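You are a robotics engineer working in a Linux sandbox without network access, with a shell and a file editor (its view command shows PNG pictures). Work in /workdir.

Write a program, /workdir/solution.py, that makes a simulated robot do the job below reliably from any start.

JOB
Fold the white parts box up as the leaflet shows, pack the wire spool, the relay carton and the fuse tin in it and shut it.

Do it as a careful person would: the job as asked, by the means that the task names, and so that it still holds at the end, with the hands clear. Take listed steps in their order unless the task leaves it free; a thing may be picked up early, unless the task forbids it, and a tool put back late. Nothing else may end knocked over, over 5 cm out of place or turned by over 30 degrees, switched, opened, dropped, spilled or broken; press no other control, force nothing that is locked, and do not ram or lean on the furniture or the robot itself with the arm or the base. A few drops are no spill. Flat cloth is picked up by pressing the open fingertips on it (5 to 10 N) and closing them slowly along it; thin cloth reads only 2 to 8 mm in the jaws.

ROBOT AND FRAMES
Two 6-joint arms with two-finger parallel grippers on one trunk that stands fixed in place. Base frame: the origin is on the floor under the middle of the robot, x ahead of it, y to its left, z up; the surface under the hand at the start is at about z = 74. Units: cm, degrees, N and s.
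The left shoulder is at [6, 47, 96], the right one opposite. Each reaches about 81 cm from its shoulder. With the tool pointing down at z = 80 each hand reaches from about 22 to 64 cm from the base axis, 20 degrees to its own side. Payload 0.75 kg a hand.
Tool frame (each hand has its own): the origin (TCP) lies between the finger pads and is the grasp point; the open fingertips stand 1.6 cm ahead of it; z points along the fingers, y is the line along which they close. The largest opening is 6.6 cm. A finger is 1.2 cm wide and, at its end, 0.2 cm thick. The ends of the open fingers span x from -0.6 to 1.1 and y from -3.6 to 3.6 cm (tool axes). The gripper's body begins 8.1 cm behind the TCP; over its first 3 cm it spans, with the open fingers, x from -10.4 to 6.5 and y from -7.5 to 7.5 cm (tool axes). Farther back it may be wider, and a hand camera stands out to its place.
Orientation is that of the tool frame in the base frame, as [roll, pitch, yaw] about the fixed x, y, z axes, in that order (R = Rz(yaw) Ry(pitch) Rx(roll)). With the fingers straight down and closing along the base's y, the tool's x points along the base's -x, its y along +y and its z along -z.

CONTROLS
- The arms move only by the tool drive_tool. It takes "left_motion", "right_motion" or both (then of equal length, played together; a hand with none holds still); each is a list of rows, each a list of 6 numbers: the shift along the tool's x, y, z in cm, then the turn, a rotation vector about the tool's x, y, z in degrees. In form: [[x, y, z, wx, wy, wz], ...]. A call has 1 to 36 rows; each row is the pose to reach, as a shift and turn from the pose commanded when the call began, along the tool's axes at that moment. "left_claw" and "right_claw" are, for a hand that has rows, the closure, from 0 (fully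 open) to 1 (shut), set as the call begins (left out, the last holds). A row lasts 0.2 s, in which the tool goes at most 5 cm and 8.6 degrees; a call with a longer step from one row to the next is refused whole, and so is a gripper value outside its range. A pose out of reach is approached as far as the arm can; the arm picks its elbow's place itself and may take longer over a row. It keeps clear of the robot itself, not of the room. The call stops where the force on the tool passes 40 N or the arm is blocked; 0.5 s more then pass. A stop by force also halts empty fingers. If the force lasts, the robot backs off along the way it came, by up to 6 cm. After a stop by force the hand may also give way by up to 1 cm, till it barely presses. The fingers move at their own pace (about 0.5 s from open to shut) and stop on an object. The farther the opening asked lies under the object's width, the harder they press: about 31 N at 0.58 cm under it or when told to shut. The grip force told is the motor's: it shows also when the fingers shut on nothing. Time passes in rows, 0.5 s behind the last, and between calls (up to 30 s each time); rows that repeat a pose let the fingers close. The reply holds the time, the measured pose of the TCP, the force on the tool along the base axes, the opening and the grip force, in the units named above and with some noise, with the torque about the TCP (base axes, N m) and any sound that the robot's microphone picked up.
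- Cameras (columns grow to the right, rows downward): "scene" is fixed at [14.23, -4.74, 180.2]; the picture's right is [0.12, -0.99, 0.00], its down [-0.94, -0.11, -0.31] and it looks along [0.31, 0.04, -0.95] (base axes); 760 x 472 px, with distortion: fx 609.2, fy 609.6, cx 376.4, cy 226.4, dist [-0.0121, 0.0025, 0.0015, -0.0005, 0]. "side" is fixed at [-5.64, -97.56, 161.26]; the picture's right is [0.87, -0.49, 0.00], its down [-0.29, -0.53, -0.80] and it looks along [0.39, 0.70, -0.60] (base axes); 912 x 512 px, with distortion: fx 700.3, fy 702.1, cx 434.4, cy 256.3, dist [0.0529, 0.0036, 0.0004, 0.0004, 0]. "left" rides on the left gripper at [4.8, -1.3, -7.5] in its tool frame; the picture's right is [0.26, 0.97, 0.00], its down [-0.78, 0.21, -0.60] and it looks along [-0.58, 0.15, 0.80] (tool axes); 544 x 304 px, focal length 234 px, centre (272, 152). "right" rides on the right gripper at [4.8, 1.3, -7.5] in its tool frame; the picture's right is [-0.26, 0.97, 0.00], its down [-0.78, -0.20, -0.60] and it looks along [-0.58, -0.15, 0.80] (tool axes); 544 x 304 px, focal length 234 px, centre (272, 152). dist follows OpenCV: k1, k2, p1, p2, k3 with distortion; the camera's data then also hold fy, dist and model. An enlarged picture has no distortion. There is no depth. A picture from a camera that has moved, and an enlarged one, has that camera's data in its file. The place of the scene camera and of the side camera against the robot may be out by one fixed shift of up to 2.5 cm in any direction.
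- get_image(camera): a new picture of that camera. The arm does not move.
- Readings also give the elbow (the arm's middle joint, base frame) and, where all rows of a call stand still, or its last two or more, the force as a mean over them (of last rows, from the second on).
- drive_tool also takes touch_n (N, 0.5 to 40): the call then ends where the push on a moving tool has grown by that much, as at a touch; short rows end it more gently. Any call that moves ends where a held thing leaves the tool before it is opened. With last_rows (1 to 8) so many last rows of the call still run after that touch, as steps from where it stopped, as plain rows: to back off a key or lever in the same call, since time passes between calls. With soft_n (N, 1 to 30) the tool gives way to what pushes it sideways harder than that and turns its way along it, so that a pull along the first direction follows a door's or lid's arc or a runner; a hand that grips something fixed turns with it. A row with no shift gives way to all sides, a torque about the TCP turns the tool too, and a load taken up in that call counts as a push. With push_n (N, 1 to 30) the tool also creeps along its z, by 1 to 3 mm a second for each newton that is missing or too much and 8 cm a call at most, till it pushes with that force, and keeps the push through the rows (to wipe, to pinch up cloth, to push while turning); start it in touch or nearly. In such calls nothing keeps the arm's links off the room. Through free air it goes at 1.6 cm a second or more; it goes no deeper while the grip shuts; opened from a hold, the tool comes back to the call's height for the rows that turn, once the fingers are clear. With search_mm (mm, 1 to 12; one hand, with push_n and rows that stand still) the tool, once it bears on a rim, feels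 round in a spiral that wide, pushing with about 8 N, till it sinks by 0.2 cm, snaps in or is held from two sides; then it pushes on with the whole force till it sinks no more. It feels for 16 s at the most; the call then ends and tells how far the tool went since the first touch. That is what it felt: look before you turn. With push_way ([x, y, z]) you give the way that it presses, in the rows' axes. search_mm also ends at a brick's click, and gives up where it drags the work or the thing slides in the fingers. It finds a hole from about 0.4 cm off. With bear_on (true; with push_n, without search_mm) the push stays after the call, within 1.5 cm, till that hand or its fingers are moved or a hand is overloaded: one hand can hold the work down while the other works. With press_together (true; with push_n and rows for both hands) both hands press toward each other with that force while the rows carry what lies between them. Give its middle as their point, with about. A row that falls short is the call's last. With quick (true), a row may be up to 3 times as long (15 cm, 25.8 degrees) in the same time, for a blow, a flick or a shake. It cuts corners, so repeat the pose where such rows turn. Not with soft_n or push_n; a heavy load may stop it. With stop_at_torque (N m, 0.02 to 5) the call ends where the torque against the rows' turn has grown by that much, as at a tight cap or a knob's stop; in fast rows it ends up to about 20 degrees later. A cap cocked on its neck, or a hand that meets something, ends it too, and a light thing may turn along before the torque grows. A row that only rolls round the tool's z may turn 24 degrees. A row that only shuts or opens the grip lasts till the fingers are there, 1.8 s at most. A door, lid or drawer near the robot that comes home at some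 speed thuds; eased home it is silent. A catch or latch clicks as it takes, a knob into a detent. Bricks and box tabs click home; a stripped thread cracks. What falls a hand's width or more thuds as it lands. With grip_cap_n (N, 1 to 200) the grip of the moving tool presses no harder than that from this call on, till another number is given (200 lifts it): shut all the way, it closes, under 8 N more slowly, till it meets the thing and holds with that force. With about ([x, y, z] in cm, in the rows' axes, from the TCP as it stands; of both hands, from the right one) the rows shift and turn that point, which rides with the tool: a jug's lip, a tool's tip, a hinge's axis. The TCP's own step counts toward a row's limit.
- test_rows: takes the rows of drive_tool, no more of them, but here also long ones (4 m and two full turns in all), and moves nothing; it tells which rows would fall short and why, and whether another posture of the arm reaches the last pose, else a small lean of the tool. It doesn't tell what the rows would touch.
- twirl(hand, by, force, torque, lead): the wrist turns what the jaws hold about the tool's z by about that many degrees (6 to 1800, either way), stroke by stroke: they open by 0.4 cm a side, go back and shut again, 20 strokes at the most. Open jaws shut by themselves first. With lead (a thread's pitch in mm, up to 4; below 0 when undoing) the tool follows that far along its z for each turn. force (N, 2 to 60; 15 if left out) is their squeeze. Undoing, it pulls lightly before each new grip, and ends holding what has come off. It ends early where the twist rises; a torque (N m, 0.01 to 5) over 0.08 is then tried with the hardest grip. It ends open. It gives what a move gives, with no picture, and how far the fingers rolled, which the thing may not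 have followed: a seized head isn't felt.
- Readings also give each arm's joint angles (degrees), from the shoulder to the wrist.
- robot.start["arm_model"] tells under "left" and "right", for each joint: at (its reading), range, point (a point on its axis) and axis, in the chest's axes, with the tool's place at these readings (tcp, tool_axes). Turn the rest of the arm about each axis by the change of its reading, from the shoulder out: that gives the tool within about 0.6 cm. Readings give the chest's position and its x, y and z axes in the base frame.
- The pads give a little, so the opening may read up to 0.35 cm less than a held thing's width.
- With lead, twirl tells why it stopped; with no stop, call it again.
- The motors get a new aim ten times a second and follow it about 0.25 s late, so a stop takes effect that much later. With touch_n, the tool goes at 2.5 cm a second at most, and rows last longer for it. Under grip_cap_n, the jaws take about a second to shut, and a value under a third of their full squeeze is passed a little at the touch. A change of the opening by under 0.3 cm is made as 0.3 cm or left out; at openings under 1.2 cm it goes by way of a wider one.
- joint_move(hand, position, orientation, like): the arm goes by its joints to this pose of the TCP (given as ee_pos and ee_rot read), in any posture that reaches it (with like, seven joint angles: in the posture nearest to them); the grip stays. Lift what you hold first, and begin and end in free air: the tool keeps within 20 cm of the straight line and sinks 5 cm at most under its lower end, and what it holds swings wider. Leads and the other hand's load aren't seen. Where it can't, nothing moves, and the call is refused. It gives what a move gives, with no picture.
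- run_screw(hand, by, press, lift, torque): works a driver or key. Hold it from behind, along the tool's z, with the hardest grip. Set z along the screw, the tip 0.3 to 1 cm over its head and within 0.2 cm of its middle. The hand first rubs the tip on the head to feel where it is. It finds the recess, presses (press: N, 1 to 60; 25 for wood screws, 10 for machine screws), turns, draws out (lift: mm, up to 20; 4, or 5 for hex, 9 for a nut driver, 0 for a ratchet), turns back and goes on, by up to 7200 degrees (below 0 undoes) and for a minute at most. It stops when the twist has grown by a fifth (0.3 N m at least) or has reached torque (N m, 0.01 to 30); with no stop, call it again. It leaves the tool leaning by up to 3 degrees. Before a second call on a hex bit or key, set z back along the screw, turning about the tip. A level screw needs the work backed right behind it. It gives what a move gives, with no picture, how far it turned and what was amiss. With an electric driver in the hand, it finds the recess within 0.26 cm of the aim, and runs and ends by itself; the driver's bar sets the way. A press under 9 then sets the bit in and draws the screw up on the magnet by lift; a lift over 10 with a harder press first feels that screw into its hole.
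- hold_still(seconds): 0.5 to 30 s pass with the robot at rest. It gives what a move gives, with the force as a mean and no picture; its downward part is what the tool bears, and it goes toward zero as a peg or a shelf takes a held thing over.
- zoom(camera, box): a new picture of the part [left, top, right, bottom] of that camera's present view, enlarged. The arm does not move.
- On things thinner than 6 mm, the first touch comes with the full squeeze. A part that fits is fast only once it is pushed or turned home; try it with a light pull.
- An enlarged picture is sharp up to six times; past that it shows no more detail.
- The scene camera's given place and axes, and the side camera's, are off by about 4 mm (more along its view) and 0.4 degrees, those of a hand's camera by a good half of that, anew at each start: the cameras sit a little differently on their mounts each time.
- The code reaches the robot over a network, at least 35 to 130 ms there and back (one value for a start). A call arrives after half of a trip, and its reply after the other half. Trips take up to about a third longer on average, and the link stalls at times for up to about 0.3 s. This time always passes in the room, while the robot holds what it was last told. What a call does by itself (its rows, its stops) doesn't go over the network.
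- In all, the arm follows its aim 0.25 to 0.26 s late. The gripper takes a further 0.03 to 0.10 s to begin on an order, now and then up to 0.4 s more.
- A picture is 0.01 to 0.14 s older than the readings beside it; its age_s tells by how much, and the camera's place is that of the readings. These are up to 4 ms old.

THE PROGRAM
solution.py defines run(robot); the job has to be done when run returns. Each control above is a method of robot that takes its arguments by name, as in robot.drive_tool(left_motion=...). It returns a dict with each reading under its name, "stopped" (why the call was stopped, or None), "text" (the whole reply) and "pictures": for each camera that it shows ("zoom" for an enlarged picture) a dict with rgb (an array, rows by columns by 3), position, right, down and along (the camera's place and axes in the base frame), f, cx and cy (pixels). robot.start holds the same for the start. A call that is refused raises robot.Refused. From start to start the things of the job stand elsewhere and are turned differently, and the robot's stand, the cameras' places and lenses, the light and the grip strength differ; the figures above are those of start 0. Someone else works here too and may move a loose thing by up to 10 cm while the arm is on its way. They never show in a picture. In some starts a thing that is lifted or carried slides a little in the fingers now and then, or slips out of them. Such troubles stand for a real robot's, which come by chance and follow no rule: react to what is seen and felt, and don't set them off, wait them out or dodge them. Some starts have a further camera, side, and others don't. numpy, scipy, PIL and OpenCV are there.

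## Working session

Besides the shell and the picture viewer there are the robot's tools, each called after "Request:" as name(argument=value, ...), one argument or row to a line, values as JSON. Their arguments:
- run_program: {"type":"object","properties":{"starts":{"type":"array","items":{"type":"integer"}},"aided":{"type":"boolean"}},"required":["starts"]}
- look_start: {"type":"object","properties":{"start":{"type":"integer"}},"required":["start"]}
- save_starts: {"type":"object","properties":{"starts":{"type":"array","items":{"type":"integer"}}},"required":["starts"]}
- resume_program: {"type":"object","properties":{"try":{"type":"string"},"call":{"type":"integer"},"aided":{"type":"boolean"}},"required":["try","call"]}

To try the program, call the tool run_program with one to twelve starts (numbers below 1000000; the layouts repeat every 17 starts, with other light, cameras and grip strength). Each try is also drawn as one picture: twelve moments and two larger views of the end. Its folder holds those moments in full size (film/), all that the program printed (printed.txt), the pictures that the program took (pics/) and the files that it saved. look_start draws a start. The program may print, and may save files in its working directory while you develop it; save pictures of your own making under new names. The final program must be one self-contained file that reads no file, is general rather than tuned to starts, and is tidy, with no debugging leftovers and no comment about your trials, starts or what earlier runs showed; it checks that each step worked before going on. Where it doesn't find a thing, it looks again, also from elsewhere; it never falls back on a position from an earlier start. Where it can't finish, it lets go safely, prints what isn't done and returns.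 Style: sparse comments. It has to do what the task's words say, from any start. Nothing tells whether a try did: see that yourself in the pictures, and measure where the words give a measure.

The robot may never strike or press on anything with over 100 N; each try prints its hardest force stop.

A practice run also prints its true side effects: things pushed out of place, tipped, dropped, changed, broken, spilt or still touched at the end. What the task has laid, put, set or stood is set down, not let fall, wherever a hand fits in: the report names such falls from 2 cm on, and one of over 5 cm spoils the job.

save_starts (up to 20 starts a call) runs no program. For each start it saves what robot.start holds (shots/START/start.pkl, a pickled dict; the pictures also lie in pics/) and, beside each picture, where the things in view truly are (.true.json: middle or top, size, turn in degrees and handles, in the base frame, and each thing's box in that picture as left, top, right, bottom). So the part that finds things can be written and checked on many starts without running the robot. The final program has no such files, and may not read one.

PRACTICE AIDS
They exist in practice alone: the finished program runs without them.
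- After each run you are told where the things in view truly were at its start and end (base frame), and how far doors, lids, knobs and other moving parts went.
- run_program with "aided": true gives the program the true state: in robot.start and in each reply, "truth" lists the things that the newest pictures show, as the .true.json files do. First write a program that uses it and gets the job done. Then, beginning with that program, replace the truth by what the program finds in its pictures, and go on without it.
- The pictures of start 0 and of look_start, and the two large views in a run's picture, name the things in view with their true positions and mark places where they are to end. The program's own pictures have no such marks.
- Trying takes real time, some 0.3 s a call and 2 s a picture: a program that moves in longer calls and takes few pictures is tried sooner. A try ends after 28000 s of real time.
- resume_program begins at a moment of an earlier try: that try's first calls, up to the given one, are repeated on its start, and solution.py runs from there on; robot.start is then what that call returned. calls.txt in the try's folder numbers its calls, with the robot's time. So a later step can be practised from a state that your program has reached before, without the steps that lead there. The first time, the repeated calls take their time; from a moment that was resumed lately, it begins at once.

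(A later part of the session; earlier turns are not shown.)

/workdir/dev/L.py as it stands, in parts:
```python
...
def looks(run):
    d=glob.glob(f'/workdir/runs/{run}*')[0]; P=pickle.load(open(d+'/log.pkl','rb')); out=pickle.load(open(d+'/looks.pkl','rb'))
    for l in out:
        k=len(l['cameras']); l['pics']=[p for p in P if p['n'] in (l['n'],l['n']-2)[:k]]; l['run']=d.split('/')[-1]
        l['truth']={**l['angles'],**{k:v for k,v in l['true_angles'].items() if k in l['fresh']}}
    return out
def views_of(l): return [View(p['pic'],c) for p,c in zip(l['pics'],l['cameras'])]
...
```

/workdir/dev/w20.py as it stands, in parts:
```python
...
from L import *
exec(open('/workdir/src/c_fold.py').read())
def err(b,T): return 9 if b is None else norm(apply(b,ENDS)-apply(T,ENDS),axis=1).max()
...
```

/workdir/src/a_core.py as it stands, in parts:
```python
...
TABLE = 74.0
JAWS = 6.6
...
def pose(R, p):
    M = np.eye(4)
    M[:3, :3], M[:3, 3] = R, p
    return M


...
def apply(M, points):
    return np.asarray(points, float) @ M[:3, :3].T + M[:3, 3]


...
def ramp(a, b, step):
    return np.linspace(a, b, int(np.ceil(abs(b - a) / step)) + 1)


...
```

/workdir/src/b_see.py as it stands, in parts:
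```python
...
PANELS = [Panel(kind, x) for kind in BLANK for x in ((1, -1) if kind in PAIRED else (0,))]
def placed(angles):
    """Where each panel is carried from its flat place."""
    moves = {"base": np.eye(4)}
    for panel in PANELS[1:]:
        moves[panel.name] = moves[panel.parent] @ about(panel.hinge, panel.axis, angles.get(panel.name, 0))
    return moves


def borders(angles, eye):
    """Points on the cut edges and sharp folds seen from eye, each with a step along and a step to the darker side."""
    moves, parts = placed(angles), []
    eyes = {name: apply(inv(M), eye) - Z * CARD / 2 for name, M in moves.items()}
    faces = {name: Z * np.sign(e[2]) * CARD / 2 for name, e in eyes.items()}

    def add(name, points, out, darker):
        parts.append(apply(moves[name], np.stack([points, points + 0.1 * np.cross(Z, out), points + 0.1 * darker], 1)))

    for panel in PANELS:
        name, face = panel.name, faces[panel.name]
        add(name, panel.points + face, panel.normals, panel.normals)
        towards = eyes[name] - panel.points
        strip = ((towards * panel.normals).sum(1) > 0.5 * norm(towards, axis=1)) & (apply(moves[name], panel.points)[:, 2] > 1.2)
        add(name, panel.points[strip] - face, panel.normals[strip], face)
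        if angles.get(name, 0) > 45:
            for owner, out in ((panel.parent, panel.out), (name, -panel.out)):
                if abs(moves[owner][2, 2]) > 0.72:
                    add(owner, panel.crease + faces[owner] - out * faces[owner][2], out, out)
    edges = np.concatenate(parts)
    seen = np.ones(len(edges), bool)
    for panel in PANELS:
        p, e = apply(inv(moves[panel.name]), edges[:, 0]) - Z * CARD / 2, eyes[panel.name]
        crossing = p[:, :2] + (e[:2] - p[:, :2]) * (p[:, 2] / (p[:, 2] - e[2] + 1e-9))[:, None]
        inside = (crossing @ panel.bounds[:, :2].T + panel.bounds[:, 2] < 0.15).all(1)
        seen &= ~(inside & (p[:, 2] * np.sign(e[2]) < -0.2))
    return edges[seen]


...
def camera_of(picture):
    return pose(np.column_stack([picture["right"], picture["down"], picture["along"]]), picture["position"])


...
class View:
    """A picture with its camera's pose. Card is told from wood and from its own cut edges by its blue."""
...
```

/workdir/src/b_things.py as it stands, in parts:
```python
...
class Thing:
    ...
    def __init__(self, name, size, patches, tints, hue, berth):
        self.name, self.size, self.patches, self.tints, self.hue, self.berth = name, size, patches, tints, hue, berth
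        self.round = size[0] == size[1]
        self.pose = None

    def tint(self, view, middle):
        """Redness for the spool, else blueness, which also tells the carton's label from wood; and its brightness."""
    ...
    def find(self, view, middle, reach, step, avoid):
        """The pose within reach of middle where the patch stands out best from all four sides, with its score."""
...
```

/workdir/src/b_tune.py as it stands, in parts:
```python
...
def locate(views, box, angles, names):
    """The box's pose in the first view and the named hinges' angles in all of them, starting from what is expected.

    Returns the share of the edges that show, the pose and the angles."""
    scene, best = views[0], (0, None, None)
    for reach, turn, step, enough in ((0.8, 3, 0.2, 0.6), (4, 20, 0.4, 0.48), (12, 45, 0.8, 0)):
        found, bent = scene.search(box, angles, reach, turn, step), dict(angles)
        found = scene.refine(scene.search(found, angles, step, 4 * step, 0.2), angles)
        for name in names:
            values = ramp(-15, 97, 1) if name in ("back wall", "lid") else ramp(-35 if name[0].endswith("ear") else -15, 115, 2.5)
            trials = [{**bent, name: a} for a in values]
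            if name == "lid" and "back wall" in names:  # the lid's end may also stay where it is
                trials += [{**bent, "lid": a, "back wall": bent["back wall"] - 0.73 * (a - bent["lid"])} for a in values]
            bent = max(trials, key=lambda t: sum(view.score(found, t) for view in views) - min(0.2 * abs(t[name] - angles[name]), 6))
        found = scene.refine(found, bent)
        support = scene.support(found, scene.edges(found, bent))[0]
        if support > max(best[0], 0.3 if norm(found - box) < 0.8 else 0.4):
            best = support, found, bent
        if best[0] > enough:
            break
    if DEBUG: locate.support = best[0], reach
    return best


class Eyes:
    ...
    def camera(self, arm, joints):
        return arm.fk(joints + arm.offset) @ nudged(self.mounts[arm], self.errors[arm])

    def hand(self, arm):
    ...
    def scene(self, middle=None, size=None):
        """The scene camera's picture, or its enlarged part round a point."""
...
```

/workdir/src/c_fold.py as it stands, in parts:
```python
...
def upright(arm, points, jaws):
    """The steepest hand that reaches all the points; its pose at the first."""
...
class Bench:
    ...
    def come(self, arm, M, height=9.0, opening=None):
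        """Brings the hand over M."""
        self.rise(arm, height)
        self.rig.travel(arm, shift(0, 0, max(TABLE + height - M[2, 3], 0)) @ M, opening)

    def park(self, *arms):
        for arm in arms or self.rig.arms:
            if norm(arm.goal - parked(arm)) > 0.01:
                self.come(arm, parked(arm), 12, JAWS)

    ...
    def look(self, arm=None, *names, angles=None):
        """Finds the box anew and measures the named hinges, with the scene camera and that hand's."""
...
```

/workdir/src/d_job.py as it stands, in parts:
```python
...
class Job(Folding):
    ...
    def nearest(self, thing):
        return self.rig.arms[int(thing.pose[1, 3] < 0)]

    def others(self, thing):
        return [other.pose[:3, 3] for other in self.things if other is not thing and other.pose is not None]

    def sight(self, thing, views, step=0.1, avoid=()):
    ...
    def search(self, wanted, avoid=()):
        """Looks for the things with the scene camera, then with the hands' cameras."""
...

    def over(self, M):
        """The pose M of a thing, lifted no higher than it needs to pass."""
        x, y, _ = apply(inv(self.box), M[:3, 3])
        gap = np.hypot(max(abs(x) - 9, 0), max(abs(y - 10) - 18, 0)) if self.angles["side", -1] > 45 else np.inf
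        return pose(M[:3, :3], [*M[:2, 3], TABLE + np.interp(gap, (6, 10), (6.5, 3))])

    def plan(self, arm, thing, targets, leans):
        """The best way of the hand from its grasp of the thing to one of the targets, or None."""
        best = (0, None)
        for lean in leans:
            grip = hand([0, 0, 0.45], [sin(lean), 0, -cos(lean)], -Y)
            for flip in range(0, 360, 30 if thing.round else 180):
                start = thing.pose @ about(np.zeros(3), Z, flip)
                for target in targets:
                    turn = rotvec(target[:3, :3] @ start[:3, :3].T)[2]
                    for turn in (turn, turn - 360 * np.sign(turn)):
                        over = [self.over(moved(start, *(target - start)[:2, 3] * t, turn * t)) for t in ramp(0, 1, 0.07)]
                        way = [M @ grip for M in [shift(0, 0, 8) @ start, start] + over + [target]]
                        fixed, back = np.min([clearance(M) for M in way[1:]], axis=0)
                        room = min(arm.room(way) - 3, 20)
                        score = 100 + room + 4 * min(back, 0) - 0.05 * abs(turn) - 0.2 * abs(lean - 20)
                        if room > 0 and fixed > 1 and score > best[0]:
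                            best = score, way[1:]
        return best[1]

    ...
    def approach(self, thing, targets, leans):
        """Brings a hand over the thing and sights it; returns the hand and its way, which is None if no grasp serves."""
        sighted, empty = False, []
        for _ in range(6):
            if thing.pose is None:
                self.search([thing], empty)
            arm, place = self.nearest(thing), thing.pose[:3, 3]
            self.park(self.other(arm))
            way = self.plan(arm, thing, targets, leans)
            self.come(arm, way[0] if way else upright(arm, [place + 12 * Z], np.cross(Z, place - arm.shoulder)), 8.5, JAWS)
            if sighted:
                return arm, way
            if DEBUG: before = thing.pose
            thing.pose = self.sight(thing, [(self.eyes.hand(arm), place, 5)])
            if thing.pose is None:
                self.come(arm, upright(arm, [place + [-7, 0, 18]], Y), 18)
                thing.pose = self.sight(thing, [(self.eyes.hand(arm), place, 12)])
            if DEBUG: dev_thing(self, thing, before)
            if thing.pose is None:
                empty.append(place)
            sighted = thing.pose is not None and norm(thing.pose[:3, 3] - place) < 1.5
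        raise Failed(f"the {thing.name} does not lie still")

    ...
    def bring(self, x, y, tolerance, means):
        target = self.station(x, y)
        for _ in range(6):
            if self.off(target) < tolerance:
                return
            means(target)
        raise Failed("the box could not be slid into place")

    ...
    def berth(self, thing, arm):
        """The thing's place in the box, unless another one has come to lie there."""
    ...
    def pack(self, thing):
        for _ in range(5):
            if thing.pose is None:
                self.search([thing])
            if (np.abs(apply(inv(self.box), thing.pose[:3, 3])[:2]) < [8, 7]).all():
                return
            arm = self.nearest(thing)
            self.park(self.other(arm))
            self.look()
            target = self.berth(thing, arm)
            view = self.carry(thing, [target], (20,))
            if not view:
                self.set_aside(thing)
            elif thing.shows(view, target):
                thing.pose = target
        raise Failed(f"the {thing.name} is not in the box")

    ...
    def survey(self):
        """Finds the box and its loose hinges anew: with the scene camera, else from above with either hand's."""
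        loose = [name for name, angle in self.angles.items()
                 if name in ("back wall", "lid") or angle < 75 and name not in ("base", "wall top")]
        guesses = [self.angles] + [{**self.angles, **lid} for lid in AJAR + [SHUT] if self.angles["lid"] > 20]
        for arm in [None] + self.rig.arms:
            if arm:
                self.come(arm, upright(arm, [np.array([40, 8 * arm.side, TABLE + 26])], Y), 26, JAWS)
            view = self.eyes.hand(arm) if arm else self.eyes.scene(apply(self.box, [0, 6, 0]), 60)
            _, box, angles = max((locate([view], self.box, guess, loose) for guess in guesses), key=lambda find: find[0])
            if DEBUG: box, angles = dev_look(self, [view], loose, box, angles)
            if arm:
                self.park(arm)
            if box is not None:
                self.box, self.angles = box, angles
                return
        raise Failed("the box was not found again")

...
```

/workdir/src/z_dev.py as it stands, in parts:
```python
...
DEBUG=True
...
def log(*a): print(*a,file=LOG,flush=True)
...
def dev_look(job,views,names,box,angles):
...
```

```bash
cd /workdir; python3 - <<'E'
def sub(f,a,b):
    s=open(f).read(); assert s.count(a)==1,(f,a,s.count(a)); open(f,'w').write(s.replace(a,b))
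c='src/c_fold.py'; d='src/d_job.py'; t='src/b_tune.py'; b='src/b_see.py'; g='src/b_things.py'
sub(t,'''(a - bent["lid"])} for a in values]''','''(a - bent["lid"])} for a in values if a > 6]''')
sub(b,'''def borders(angles, eye):''','''def highest(angles):
    moves = placed(angles)
    return max(apply(moves[panel.name], panel.points)[:, 2].max(initial=0) for panel in PANELS)


def borders(angles, eye):''')
sub(d,'''    def over(self, M):
        """The pose M of a thing, lifted no higher than it needs to pass."""
        x, y, _ = apply(inv(self.box), M[:3, 3])
        gap = np.hypot(max(abs(x) - 9, 0), max(abs(y - 10) - 18, 0)) if self.angles["side", -1] > 45 else np.inf
        return pose(M[:3, :3], [*M[:2, 3], TABLE + np.interp(gap, (6, 10), (6.5, 3))])
''','''    def over(self, M, top):
        """The pose M of a thing, lifted no higher than it needs to pass a box of that height."""
        x, y, _ = apply(inv(self.box), M[:3, 3])
        gap = np.hypot(max(abs(x) - 9, 0), max(abs(y - 10) - 18, 0))
        return pose(M[:3, :3], [*M[:2, 3], TABLE + max(np.interp(gap, (6, 10), (top + 1.5, 3)), 3)])
''')
sub(d,'''        best = (0, None)
        for lean in leans:''','''        best, top = (0, None), highest(self.angles)
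        for lean in leans:''')
sub(d,'turn * t)) for t in ramp(0, 1, 0.07)]','turn * t), top) for t in ramp(0, 1, 0.07)]')
sub(d,'''        return [other.pose[:3, 3] for other in self.things if other is not thing and other.pose is not None]
''','''        """Where the other things lie; those that are packed go with the box."""
        return [other.pose[:3, 3] if other.seat is None else apply(self.box, other.seat)
                for other in self.things if other is not thing and other.pose is not None]
''')
sub(g,'''        self.pose = None

    def tint''','''        self.pose = self.seat = None

    def tint''')
sub(d,'''        for _ in range(5):
            if thing.pose is None:
                self.search([thing])
            if (np.abs(apply(inv(self.box), thing.pose[:3, 3])[:2]) < [8, 7]).all():
                return
            arm = self.nearest(thing)
            self.park(self.other(arm))
            self.look()
            target = self.berth(thing, arm)
''','''        for _ in range(6):
            self.park()
            self.look(None, "back wall")
            if thing.pose is None:
                self.search([thing])
            seat = apply(inv(self.box), thing.pose[:3, 3])
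            if (np.abs(seat[:2]) < [8, 7]).all():
                thing.seat = seat
                return
            self.bring(37, -3, 6, self.slide)
            target = self.berth(thing, self.nearest(thing))
''')
sub(d,'''        """Finds the box and its loose hinges anew: with the scene camera, else from above with either hand's."""
''','''        """Finds the box and its loose hinges anew: where it was, else anywhere, else from above with either hand's camera."""
        def views():
            yield self.eyes.scene(apply(self.box, [0, 6, 0]), 60), self.box
            middle = pose(self.box[:3, :3], [40, 0, TABLE])
            rough = self.eyes.scene().search(middle, self.angles, 36, 90, 1.2)
            yield self.eyes.scene(apply(rough, [0, 6, 0]), 60), rough
            for arm in self.rig.arms:
                self.come(arm, upright(arm, [np.array([40, 8 * arm.side, TABLE + 26])], Y), 26, JAWS)
                view = self.eyes.hand(arm)
                self.park(arm)
                yield view, self.box

''')
sub(d,'''        for arm in [None] + self.rig.arms:
            if arm:
                self.come(arm, upright(arm, [np.array([40, 8 * arm.side, TABLE + 26])], Y), 26, JAWS)
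            view = self.eyes.hand(arm) if arm else self.eyes.scene(apply(self.box, [0, 6, 0]), 60)
            _, box, angles = max((locate([view], self.box, guess, loose) for guess in guesses), key=lambda find: find[0])
            if DEBUG: box, angles = dev_look(self, [view], loose, box, angles)
            if arm:
                self.park(arm)
''','''        for view, start in views():
            _, box, angles = max((locate([view], start, guess, loose) for guess in guesses), key=lambda find: find[0])
            if DEBUG: box, angles = dev_look(self, [view], loose, box, angles)
''')
E
cat dev/mock.py | head -80
```

```text
"""kinematic stand-in for the robot: checks rows, limits, wrist flips and clearances; vision is replaced by what is expected"""
import sys,pickle,numpy as np,json,glob,os
os.makedirs('/tmp/mock'+sys.argv[1],exist_ok=True); os.chdir('/tmp/mock'+sys.argv[1]); exec(open('/workdir/solution.py').read())
class Mock:
    class Refused(Exception): pass
    def __init__(s,n):
        s.start=pickle.load(open(f'/workdir/shots/{n}/start.pkl','rb')); s.a={h:Arm(h,s.start) for h in ('left','right')}
        s.q={h:a.joints.copy() for h,a in s.a.items()}; s.c={h:a.read for h,a in s.a.items()}; s.op={h:6.6 for h in s.a}; s.n=0; s.t=0; s.hist=[]; s.width=0
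        s.T={t['name']:t for f in glob.glob(f'/workdir/shots/{n}/pics/*.true.json') for t in json.load(open(f))['things']}
    def reply(s):
        s.n+=1; r=dict(text='heard: click' if any(abs(o-1.5)<0.01 for o in s.op.values()) else '',stopped=None,time_s=round(s.t,1),pictures={})
        for h,a in s.a.items():
            q=s.q[h]+a.sag(s.q[h])[0]; M=a.fk(q)@UNTIP
            r.update({h+'_ee_pos':M[:3,3],h+'_ee_rot':Rotation.from_matrix(M[:3,:3]).as_euler('xyz',degrees=True),h+'_joint angles':np.insert(q,2,0),h+'_ft_force':[0,0,0],h+'_moment':[0,0,0],h+'_opening':max(s.op[h],s.width,0.86),h+'_gripper_force':0})
        return r
    def joint_move(s,hand,position,orientation,like):
        s.c[hand]=pose(Rotation.from_euler('xyz',orientation,degrees=True).as_matrix(),position); s.q[hand]=s.a[hand].ik(s.c[hand]@TIP,np.delete(like,2)); return s.reply()
    def drive_tool(s,**k):
        n=max(len(k.get(h+'_motion',[])) for h in s.a); C=dict(s.c); s.t+=0.2*n+0.8
        where='/'.join(f.name for f in traceback.extract_stack()[4:] if f.name not in('go','move','_logged','call','drive_tool','travel','attempt','<lambda>'))
        for i in range(n):
            for h,a in s.a.items():
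                if h+'_motion' not in k: continue
                r=k[h+'_motion'][i]; M=C[h]@pose(Rotation.from_rotvec(r[3:],degrees=True).as_matrix(),r[:3]); q=a.ik(M@TIP,s.q[h])
                if q is None: print('MOCK reach',where,h,M[:3,3]); continue
                if np.abs(q-s.q[h]).max()>22 or abs(q[4])<10 or q[2]<14.5: print('MOCK fast/singular',where,h,q.round(0))
                s.q[h]=q; s.c[h]=M
                if h+'_claw' in k: s.op[h]=6.6*(1-k[h+'_claw'])
            s.hist.append((where,{h:s.q[h].copy() for h in s.a}))
        return s.reply()
    def hold_still(s,seconds): s.t+=seconds; return s.reply()
def body(a,q):
    M,p,_=a.chain(q+a.sag(q)[0]); P=[]
    for z,r in ((-3,1.3),(-5.5,2.8),(-13,3),(-17,3),(-21.5,4)): P.append([*apply(M,[0,0,z]),r])
    for y in (-6,-3,0,3,6): P.append([*apply(M,[-0.5,y,-10.2]),2.0])
    P.append([*apply(M,[5.3,-1.3*a.side,-9.6]),1.5])
    for x in (-5,-8.8): P.append([*apply(M,[x,0,-13.1]),2.6])
    for t in (0.25,0.5,0.75,1): P.append([*(p[3]+(p[2]-p[3])*t),3.5])
    return np.array(P)
def tp(t): return pose(rot(Z,t['yaw']),[*t['centre'][:2],TABLE])
def m_look(job,arm=None,*names,**k):
    for n in names:
        if n in (('side',1),('side',-1),'inner wall','flap') and job.angles['back wall']==0 and 0<job.angles[n]<17: job.angles[n]+=3
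def m_cal(job):
    for a in job.rig.arms: job.rig.place(a,parked(a))
    for a in job.rig.arms:
        for q in LOOKS: job.rig.travel(a,a.fk(q),JAWS)
        job.park(a)
    job.set_box(tp(m.T['white parts box']))
def m_search(job,wanted,avoid=()):
    for a in job.rig.arms: job.park(a)
    for t in wanted: t.pose=t.last=getattr(t,'last',tp(m.T[t.name]))
def m_find(job,t,views,*a):
    view,middle,_=views[0]
    m.width=t.size[1]; t.score=1; A=[a for a in JOB[0].rig.arms if a.name==view][0]
    if norm(t.last[:2,3]-middle[:2])>0.1: x=A.goal[:3,0]; t.last=pose(rot(Z,np.degrees(np.arctan2(x[1],x[0]))),[*middle[:2],TABLE]); m.width=0
    return t.last
_pull=Job.pull
def m_pull(job,arm,t): print('PULL',t.name); s=t.last[:3,3]; t.last=shift(*8*unit([42-s[0],38*arm.side-s[1],0]))@t.last; _pull(job,arm,t)
Thing.shows=lambda t,*a:(setattr(m,'width',0),True)[1]; Job.look=m_look; Job.calibrate=m_cal; Job.search=m_search; Job.sight=m_find; Eyes.hand=lambda e,a:a.name; Job.survey=lambda j:print('SURVEY'); Job.pull=m_pull
exec(open('/workdir/dev/mock_more.py').read())
for n in sys.argv[1:]:
    m=Mock(int(n)); JOB.clear(); TRACE.clear(); run(m); w={}
    for where,q in m.hist:
        A,B=[body(m.a[h],q[h]) for h in m.a]; AB=np.vstack([A,B])
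        g=(np.linalg.norm(A[:,None,:3]-B[None,:,:3],axis=2)-A[:,None,3]-B[None,:,3]).min()
        for k,v in (('hands',g-1.0),('table',min((P[2:,2]-P[2:,3]-74).min() for P in (A,B))+0.3),('platform',(np.hypot(np.maximum(AB[:,0]-16,0),np.maximum(AB[:,2]-83.3,0))-AB[:,3]).min()-1.5),('leaflet',(61-AB[:,0]-AB[:,3]+0.3*(AB[:,2]-74))[np.abs(AB[:,1])<33].min(initial=9)),('wall',60-(AB[:,1]+AB[:,3]).max())):
            if v<0: w[k+':'+where]=min(w.get(k+':'+where,0),round(float(v),1))
    print(n,'calls',m.n,'time',round(m.t),w)
```

```bash
cd /workdir; sed -i 's/            self.look(None, "back wall")/            self.look()/' src/d_job.py; dev/mk; dev/mockall; cd dev; cat > w21.py <<'E'
"""wide search on a zoomed or whole picture"""
from L import *
exec(open('/workdir/src/c_fold.py').read())
l=[l for l in looks('062_start48') if l['n']==494][0]; v=views_of(l)[0]
t0=time.time(); r=v.search(pose(l['box'][:3,:3],[40,0,TABLE]),l['angles'],36,90,1.2); print(r[:2,3],l['true_box'][:2,3],time.time()-t0)
s,b,a=locate([v],r,l['angles'],['back wall','lid','flap']); print(s,b[:2,3],{k:a[k] for k in('back wall','lid','flap')},highest(l['angles']))
E
python3 w21.py
```

```text
SURVEY
0 calls 314 time 960 {}
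SURVEY
1 calls 325 time 988 {'table:back_wall_up/raise_back': 0}
SURVEY
2 calls 327 time 982 {'leaflet:pack/carry/approach/come': -0.6, 'leaflet:pack/set_aside/carry/approach/come': -1.1, 'leaflet:pack/set_aside/carry': -3.4}
SURVEY
3 calls 336 time 1013 {}
SURVEY
4 calls 336 time 1009 {'table:back_wall_up/raise_back': 0}
SURVEY
5 calls 327 time 994 {'leaflet:pack/carry/approach/come': -2.2, 'leaflet:pack/set_aside/carry/approach/come': -4.2, 'leaflet:pack/set_aside/carry': -6.3}
SURVEY
6 calls 336 time 1021 {'table:back_wall_up/raise_back': 0}
SURVEY
7 calls 317 time 965 {'table:back_wall_up/raise_back': 0, 'leaflet:pack/carry/approach/come': -1.6, 'leaflet:pack/set_aside/carry/approach/come': -2.5, 'leaflet:pack/set_aside/carry': -4.0}
SURVEY
8 calls 324 time 977 {'table:back_wall_up/raise_back': 0}
SURVEY
9 calls 324 time 984 {}
SURVEY
10 calls 324 time 981 {}
SURVEY
11 calls 313 time 956 {}
SURVEY
12 calls 336 time 1008 {'table:back_wall_up/raise_back': 0}
SURVEY
13 calls 337 time 1024 {'table:back_wall_up/raise_back': 0}
SURVEY
14 calls 324 time 976 {}
SURVEY
15 calls 324 time 974 {}
SURVEY
16 calls 324 time 988 {'table:back_wall_up/raise_back': 0}
[70.  -1.2] [27.27 27.32] 3.9828054904937744Traceback (most recent call last):
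  File "/workdir/dev/w21.py", line 6, in <module>
    s,b,a=locate([v],r,l['angles'],['back wall','lid','flap']); print(s,b[:2,3],{k:a[k] for k in('back wall','lid','flap')},highest(l['angles']))
                                                                        ~^^^^^^
TypeError: 'NoneType' object is not subscriptable
```

```bash
cd /workdir/dev; cat > w21.py <<'E'
"""wide search on whole pictures and survey zooms"""
from L import *
exec(open('/workdir/src/c_fold.py').read())
for run in sys.argv[1:]:
    for l in looks(run):
        if len(l['pics'])==1 and l['n']>240:
            v=views_of(l)[0]; t0=time.time(); r=v.search(pose(l['box'][:3,:3],[32,0,TABLE]),l['angles'],30,90,1.2)
            print(run,l['n'],r[:2,3],l['true_box'][:2,3],f"{time.time()-t0:.0f}s",flush=True)
    P=pickle.load(open(glob.glob(f'/workdir/runs/{run}*')[0]+'/log.pkl','rb'))
    for p in P:
        if p['cam']=='scene' and not p['zoom'] and p['n']>240:
            S=p['arms']; v=View(p['pic'],S['correction']@camera_of(p['pic'])); r=v.search(pose(S['box'][:3,:3],[32,0,TABLE]),S['angles'],30,90,1.2)
            print(run,'whole',p['n'],r[:2,3],S['box'][:2,3],flush=True)
E
(python3 w21.py 062_start48 > /tmp/o1.txt & python3 w21.py 062_start53 > /tmp/o2.txt; wait); cat /tmp/o1.txt /tmp/o2.txt
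```

```text
062_start48 271 [ 38.  -16.8] [40.47  3.42] 2s
062_start48 286 [39.2 -3.6] [37.47 -2.78] 2s
062_start48 358 [38.  -2.4] [37.07 -2.58] 3s
062_start48 391 [34.4 -1.2] [35.17 -1.58] 2s
062_start48 397 [17.6 -8.4] [37.07 -2.88] 2s
062_start48 423 [38.  -2.4] [36.97 -2.88] 2s
062_start48 453 [ 38.  -22.8] [36.87 -2.88] 3s
062_start48 471 [ 38.  -22.8] [36.87 -2.98] 2s
062_start48 486 [27.2 27.6] [27.27 27.32] 3s
062_start48 494 [28.4 27.6] [27.27 27.32] 3s
062_start48 497 [27.2 28.8] [27.27 27.32] 2s
062_start48 501 [33.2 25.2] [27.27 27.32] 2s
062_start53 254 [39.2  2.4] [37.49  2.55] 3s
062_start53 346 [38.   9.6] [37.69  2.45] 2s
062_start53 376 [58.4  4.8] [37.59  2.55] 3s
062_start53 393 [58.4  1.2] [37.59  2.65] 3s
062_start53 412 [38.   2.4] [37.59  2.65] 2s
062_start53 427 [38.   2.4] [37.59  2.65] 3s
062_start53 443 [58.4  0. ] [37.59  2.65] 3s
062_start53 446 [58.4  1.2] [37.59  2.65] 3s
062_start53 463 [58.4  1.2] [37.59  2.65] 3s
062_start53 497 [38.   2.4] [37.59  2.35] 1s
```

```bash
cd /workdir/dev; cat > w21.py <<'E'
"""wide search on whole pictures and survey zooms"""
from L import *
exec(open('/workdir/src/c_fold.py').read())
for run,ns in zip(sys.argv[1::2],sys.argv[2::2]):
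    for l in looks(run):
        if str(l['n']) in ns.split(','):
            v=views_of(l)[0]; t0=time.time()
            f=[locate([v],pose(l['box'][:3,:3],[x,y,TABLE]),l['angles'],[]) for x in (29,47) for y in range(-36,37,18)]
            r=max(f,key=lambda f:f[0]); print(run,l['n'],np.array([g[0] for g in f]),r[1] is not None and r[1][:2,3],l['true_box'][:2,3],f"{time.time()-t0:.0f}s",flush=True)
E
(python3 w21.py 062_start48 397,453,494 > /tmp/o1.txt & python3 w21.py 062_start53 376,443,463 > /tmp/o2.txt; wait); cat /tmp/o1.txt /tmp/o2.txt
```

```text
062_start48 397 [0.   0.   0.55 0.   0.   0.   0.   0.55 0.   0.  ] [37.01 -3.03] [37.07 -2.88] 20s
062_start48 453 [0.   0.   0.61 0.   0.   0.   0.   0.61 0.   0.  ] [36.87 -2.99] [36.87 -2.88] 22s
062_start48 494 [0 0 0 0 0 0 0 0 0 0] False [27.27 27.32] 26s
062_start53 376 [0.   0.   0.57 0.   0.   0.   0.   0.57 0.   0.  ] [37.67  2.6 ] [37.59  2.55] 31s
062_start53 443 [0.   0.   0.59 0.   0.   0.   0.   0.59 0.   0.  ] [37.66  2.74] [37.59  2.65] 25s
062_start53 463 [0.   0.   0.55 0.   0.   0.   0.   0.55 0.   0.  ] [37.65  2.57] [37.59  2.65] 29s
```

```bash
cd /workdir; wc -l src/*.py; cat src/a_core.py
```

```text
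  322 src/a_core.py
  242 src/b_see.py
   99 src/b_things.py
  132 src/b_tune.py
  482 src/c_fold.py
  378 src/d_job.py
    1 src/y_state.py
  101 src/z_dev.py
 1757 total
"""Folds a roll-end mailer box with two arms, packs three things in it and shuts it."""
import re
from functools import partial

import cv2
import numpy as np
from numpy.linalg import inv, norm
from scipy.ndimage import map_coordinates
from scipy.optimize import least_squares
from scipy.spatial import ConvexHull
from scipy.spatial.transform import Rotation

TABLE = 74.0
JAWS = 6.6
X, Y, Z = np.eye(3)


class Failed(Exception):
    pass


# ---------------------------------------------------------------- poses

def unit(v):
    return np.asarray(v, float) / norm(v)


def sin(deg):
    return np.sin(np.radians(deg))


def cos(deg):
    return np.cos(np.radians(deg))


def ray(deg):
    return np.array([cos(deg), sin(deg)])


def rot(axis, deg):
    return cv2.Rodrigues(unit(axis) * np.radians(deg))[0]


def rotvec(R):
    return Rotation.from_matrix(R).as_rotvec(degrees=True)


def pose(R, p):
    M = np.eye(4)
    M[:3, :3], M[:3, 3] = R, p
    return M


def shift(x, y, z):
    return pose(np.eye(3), [x, y, z])


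def about(p, axis, deg):
    R = rot(axis, deg)
    return pose(R, p - R @ p)


def apply(M, points):
    return np.asarray(points, float) @ M[:3, :3].T + M[:3, 3]


def blend(A, B, t):
    turn = Rotation.from_rotvec(rotvec(A[:3, :3].T @ B[:3, :3]) * t, degrees=True).as_matrix()
    return pose(A[:3, :3] @ turn, A[:3, 3] * (1 - t) + B[:3, 3] * t)


def hand(point, fingers, jaws):
    """Fingertip pose; the hand's camera lies on the side jaws x fingers."""
    z = unit(fingers)
    y = unit(jaws - z * (z @ jaws))
    return pose(np.column_stack([np.cross(y, z), y, z]), point)


def nudged(M, by):
    return M @ pose(cv2.Rodrigues(np.radians(by[3:]))[0], by[:3])


def fit(misses, start, doubt, scale):
    """Least squares in which misses beyond scale count little and each value is held near zero by its doubt."""
    def residuals(values):
        m = misses(values)
        return np.r_[np.sign(m) * scale * np.sqrt(np.log1p((m / scale) ** 2)), values / doubt]

    return least_squares(residuals, start, x_scale=doubt, ftol=1e-4, max_nfev=15).x


def ramp(a, b, step):
    return np.linspace(a, b, int(np.ceil(abs(b - a) / step)) + 1)


# ---------------------------------------------------------------- arms

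TIP = shift(0, 0, 1.6)
UNTIP = shift(0, 0, -1.6)
UPPER, ELBOW_SET, FORE, WRIST = 30.0, 5.95, 30.0, 19.97 + 1.6
LOW = np.array([-172, -100, 17, -172, -102, -172])
HIGH = np.array([172, 68, 170, 172, 122, 172])
STIFF = np.array([1.5, 4.8, 4.2, 0.4, 0.9, 0.25])  # N m per degree
PLAY = np.array([0.22, 0.58, 0.48, 0.17, 0.15, 0.24])  # degrees


class Arm:
    """Poses are true fingertip poses; offsets, sag, friction and load are fed forward."""

    def __init__(self, name, reading):
        self.name = name
        self.side = 1 if name == "left" else -1
        self.sign = np.array([-1, 1, 1, -1, 1, -1]) if name == "left" else np.ones(6)
        self.shoulder = np.array([6, 47.0 * self.side, 96])
        self.base = np.eye(4)
        self.offset = np.zeros(6)
        self.bias = np.zeros(6)
        self.take(reading)
        self.resume()

    def take(self, reading):
        angles = np.array(reading[self.name + "_joint angles"])[[0, 1, 3, 4, 5, 6]]
        R = Rotation.from_euler("xyz", reading[self.name + "_ee_rot"], degrees=True).as_matrix()
        self.read = pose(R, reading[self.name + "_ee_pos"])
        fine = self.ik(self.base @ self.read @ TIP, angles)
        self.joints = fine if fine is not None and np.abs(fine - angles).max() < 0.3 else angles
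        self.force = np.array(reading[self.name + "_ft_force"])
        self.opening = reading[self.name + "_opening"]
        self.squeeze = reading[self.name + "_gripper_force"]

    def stay(self):
        """After a stop the robot holds the arm where it is."""
        self.command = self.chain(self.joints - self.sag(self.joints)[0])[0] @ UNTIP

    def resume(self):
        self.stay()
        self.recalibrated()
        self.load = np.zeros(6)
        self.way = np.zeros(6)

    def recalibrated(self):
        self.goal = self.tip()
        self.aim = self.joints + self.offset

    def chain(self, q):
        """The fingertips' pose and the joints' points and axes, as the robot reckons them."""
        a = q * self.sign
        R1 = rot(Z, a[0])
        R2 = R1 @ rot(Y, a[1])
        R3 = R2 @ rot(Y, a[2])
        R4 = R3 @ rot(Z, a[3])
        R5 = R4 @ rot(Y, a[4])
        elbow = self.shoulder + R2 @ [ELBOW_SET, 0, UPPER]
        wrist = elbow + R3[:, 2] * FORE
        points = np.array([self.shoulder, self.shoulder, elbow, wrist, wrist, wrist])
        axes = np.array([Z, R2[:, 1], R3[:, 1], R4[:, 2], R5[:, 1], R5[:, 2]]) * self.sign[:, None]
        return pose(R5 @ rot(Z, a[5]), wrist + R5[:, 2] * WRIST), points, axes

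    def fk(self, q):
        return self.base @ self.chain(q)[0]

    def ik(self, M, near=None):
        """The joints for M nearest to the given ones; with none given, the wrist bends the usual way."""
        M = inv(self.base) @ M
        w = M[:3, 3] - M[:3, 2] * WRIST - self.shoulder
        upper = np.hypot(UPPER, ELBOW_SET)
        c = (w @ w - upper ** 2 - FORE ** 2) / (2 * upper * FORE)
        if abs(c) > 1:
            return None
        bend, kink = np.arccos(c), np.arctan2(ELBOW_SET, UPPER)
        lift = np.arctan2(np.hypot(w[0], w[1]), w[2]) - np.arctan2(FORE * np.sin(bend), upper + FORE * c)
        a = np.degrees([np.arctan2(w[1], w[0]), lift - kink, bend + kink])
        W = (rot(Z, a[0]) @ rot(Y, a[1] + a[2])).T @ M[:3, :3]
        options = []
        for s in (1, -1):
            b = np.degrees([np.arctan2(s * W[1, 2], s * W[0, 2]), s * np.arccos(np.clip(W[2, 2], -1, 1)),
                            np.arctan2(s * W[2, 1], -s * W[2, 0])])
            q = np.r_[a, b] * self.sign
            if near is None:
                return q
            q[[3, 5]] += 360 * np.round((near - q)[[3, 5]] / 360)
            options.append(q)
        return min(options, key=lambda q: np.abs(q - near).sum())

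    def posture(self, M):
        q = self.ik(M)
        return q if self.allows(q, 2) else None

    def allows(self, q, margin=0):
        return q is not None and (q - self.offset > LOW + margin).all() and (q - self.offset < HIGH - margin).all()

    def room(self, way):
        """The least distance in degrees from a joint's limit or a straight wrist along the way."""
        q, least = self.posture(way[0]), np.inf
        for M in way:
            q = None if q is None else self.ik(M, q)
            if q is None:
                return -np.inf
            least = min(least, (q - self.offset - LOW).min(), (HIGH - q + self.offset).min(), q[4] - 12)
        return least

    def tip(self):
        return self.fk(self.joints + self.offset)

    def sag(self, q):
        M, p, axes = self.chain(q)
        masses = [((p[1] + p[2]) / 2, 0.9, 1), ((p[2] + p[3]) / 2, 0.8, 2),
                  (p[3] + M[:3, 2] * 4, 0.25, 4), (apply(M, [-2.5, 0, -13.6]), 0.6, 5)]
        g = np.array([sum(np.cross(c - p[j], -0.0981 * m * Z) @ axes[j] for c, m, k in masses if k >= j)
                      for j in range(6)])
        return g * [0, 0.13, 0.16, 0.7, 0.4, 0] + [0, 0.35, 0, 0, 0, 0], PLAY + [0, 0.08 * (g[1] - 6), 0, 0, 0, 0]

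    def order(self, M, load):
        """The pose to command next so that the fingertips come to M and exert the wrench load."""
        q = self.ik(M, self.aim)
        if not self.allows(q):
            raise Failed(f"the {self.name} hand cannot reach {M[:3, 3].round(1)}")
        _, p, axes = self.chain(q)
        torque = ((np.cross(M[:3, 3] - p, load[:3]) + load[3:]) * axes).sum(1) / 100
        aim = q + torque / STIFF
        self.way = np.clip(self.way + (aim - self.aim) / 0.12, -1, 1)
        self.aim, self.goal, self.load = aim, M, load
        sag, play = self.sag(q)
        return self.chain(aim - self.offset - sag - self.bias + play * self.way)[0] @ UNTIP


def pressing(M, force, finger=0.0):
    """A waypoint that presses down on the table, with the fingertip at finger along the jaws."""
    push = -force * Z
    return M, np.r_[push, np.cross(M[:3, 1] * finger, push)]


def bridge(A, B, least=1):
    """Commands from A to B that keep within a row's limits."""
    count = max(int(max(norm(B[:3, 3] - A[:3, 3]) / 4.9, norm(rotvec(A[:3, :3].T @ B[:3, :3])) / 8.5)) + 1, least)
    return [blend(A, B, (i + 1) / count) for i in range(count)]


class Rig:
    def __init__(self, robot):
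        self.robot = robot
        self.arms = [Arm(name, robot.start) for name in ("left", "right")]
        self.clicks = 0
        self.carrying = False

    def call(self, control, **arguments):
        try:
            reply = getattr(self.robot, control)(**arguments)
        except self.robot.Refused as refusal:
            raise Failed(f"{control} was refused: {refusal}") from None
        if "left_ee_pos" in reply:
            for arm in self.arms:
                arm.take(reply)
        self.clicks += "".join(re.findall("heard:.*", reply["text"])).count("click")
        return reply

    def place(self, arm, M):
        """Goes to M by the joints, which also fixes the commanded pose."""
        arm.aim = arm.posture(M)
        arm.way = np.sign(arm.aim - arm.joints - arm.offset)
        command = arm.order(M, np.zeros(6))
        like = np.insert(arm.aim, 2, 0)
        angles = Rotation.from_matrix(command[:3, :3]).as_euler("xyz", degrees=True)
        self.call("joint_move", hand=arm.name, position=command[:3, 3].tolist(), orientation=angles.tolist(),
                  like=like.tolist())
        arm.command = command

    def rows(self, arm, way, step, turn):
        commands = []
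        for point in way:
            M, load = point if isinstance(point, tuple) else (point, np.zeros(6))
            A, before = arm.goal, arm.load
            n = int(max(norm(M[:3, 3] - A[:3, 3]) / step,
                        norm(rotvec(A[:3, :3].T @ M[:3, :3])) / turn) + 0.999) or 1
            for t in np.arange(1, n + 1) / n:
                C = arm.order(blend(A, M, t), before + (load - before) * t)
                commands += bridge(commands[-1] if commands else arm.command, C)
        return commands

    def move(self, ways, opening=None, cap=None, step=3.0, turn=6.0, **more):
        """Leads the arms through their waypoints together."""
        plans = {arm: self.rows(arm, way, step, turn) for arm, way in ways.items()}
        count, first = max(len(plan) for plan in plans.values()), 0
        while first < count:
            arguments = dict(more) if cap is None else dict(more, grip_cap_n=cap)
            for arm, plan in plans.items():
                part = (plan + plan[-1:] * count)[first:min(first + 36, count)]
                steps = [inv(arm.command) @ C for C in part]
                arguments[arm.name + "_motion"] = [[*S[:3, 3].tolist(), *rotvec(S[:3, :3]).tolist()] for S in steps]
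                arm.command = part[-1]
                if opening is not None and arm in ways:
                    arguments[arm.name + "_claw"] = float(np.clip(1 - opening / JAWS, 0, 1))
            reply = self.call("drive_tool", **arguments)
            stopped = reply["stopped"] or ("out of reach" if "out of reach" in reply["text"] else None)
            row = re.search(r"row (\d+)", stopped or "")
            if row and "left the tool" in stopped and not self.carrying:
                first += min(int(row[1]), len(part))
                for arm in self.arms:
                    plan = plans.get(arm, [arm.command])
                    rest = plan[min(first, len(plan) - 1):]
                    arm.stay()
                    plans[arm] = bridge(arm.command, rest[0], 3) + rest[1:]
                count, first = max(len(plan) for plan in plans.values()), 0
            elif stopped:
                for arm in self.arms:
                    arm.resume()
                raise Failed(f"the move was stopped: {stopped}")
            else:
                first += 36

    def travel(self, arm, M, opening=None):
        """Goes straight to M through free air, turning the hand the way its joints allow."""
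        first, last = arm.ik(arm.goal, arm.aim), arm.posture(M)
        if last is None:
            raise Failed(f"the {arm.name} hand cannot reach {M[:3, 3].round(1)}")
        way = []
        for t in ramp(0, 1, 10 / max(np.abs(last - first).max(), 1))[1:]:
            W = arm.fk(first + (last - first) * t)
            straight = pose(W[:3, :3], arm.goal[:3, 3] * (1 - t) + M[:3, 3] * t)
            way.append(straight if arm.allows(arm.ik(straight, first + (last - first) * t), 1) else W)
        self.move({arm: way}, opening, step=4.0, turn=7.0)
        arm.bias += 0.4 * np.clip(arm.joints + arm.offset - arm.aim, -0.6, 0.6)
```

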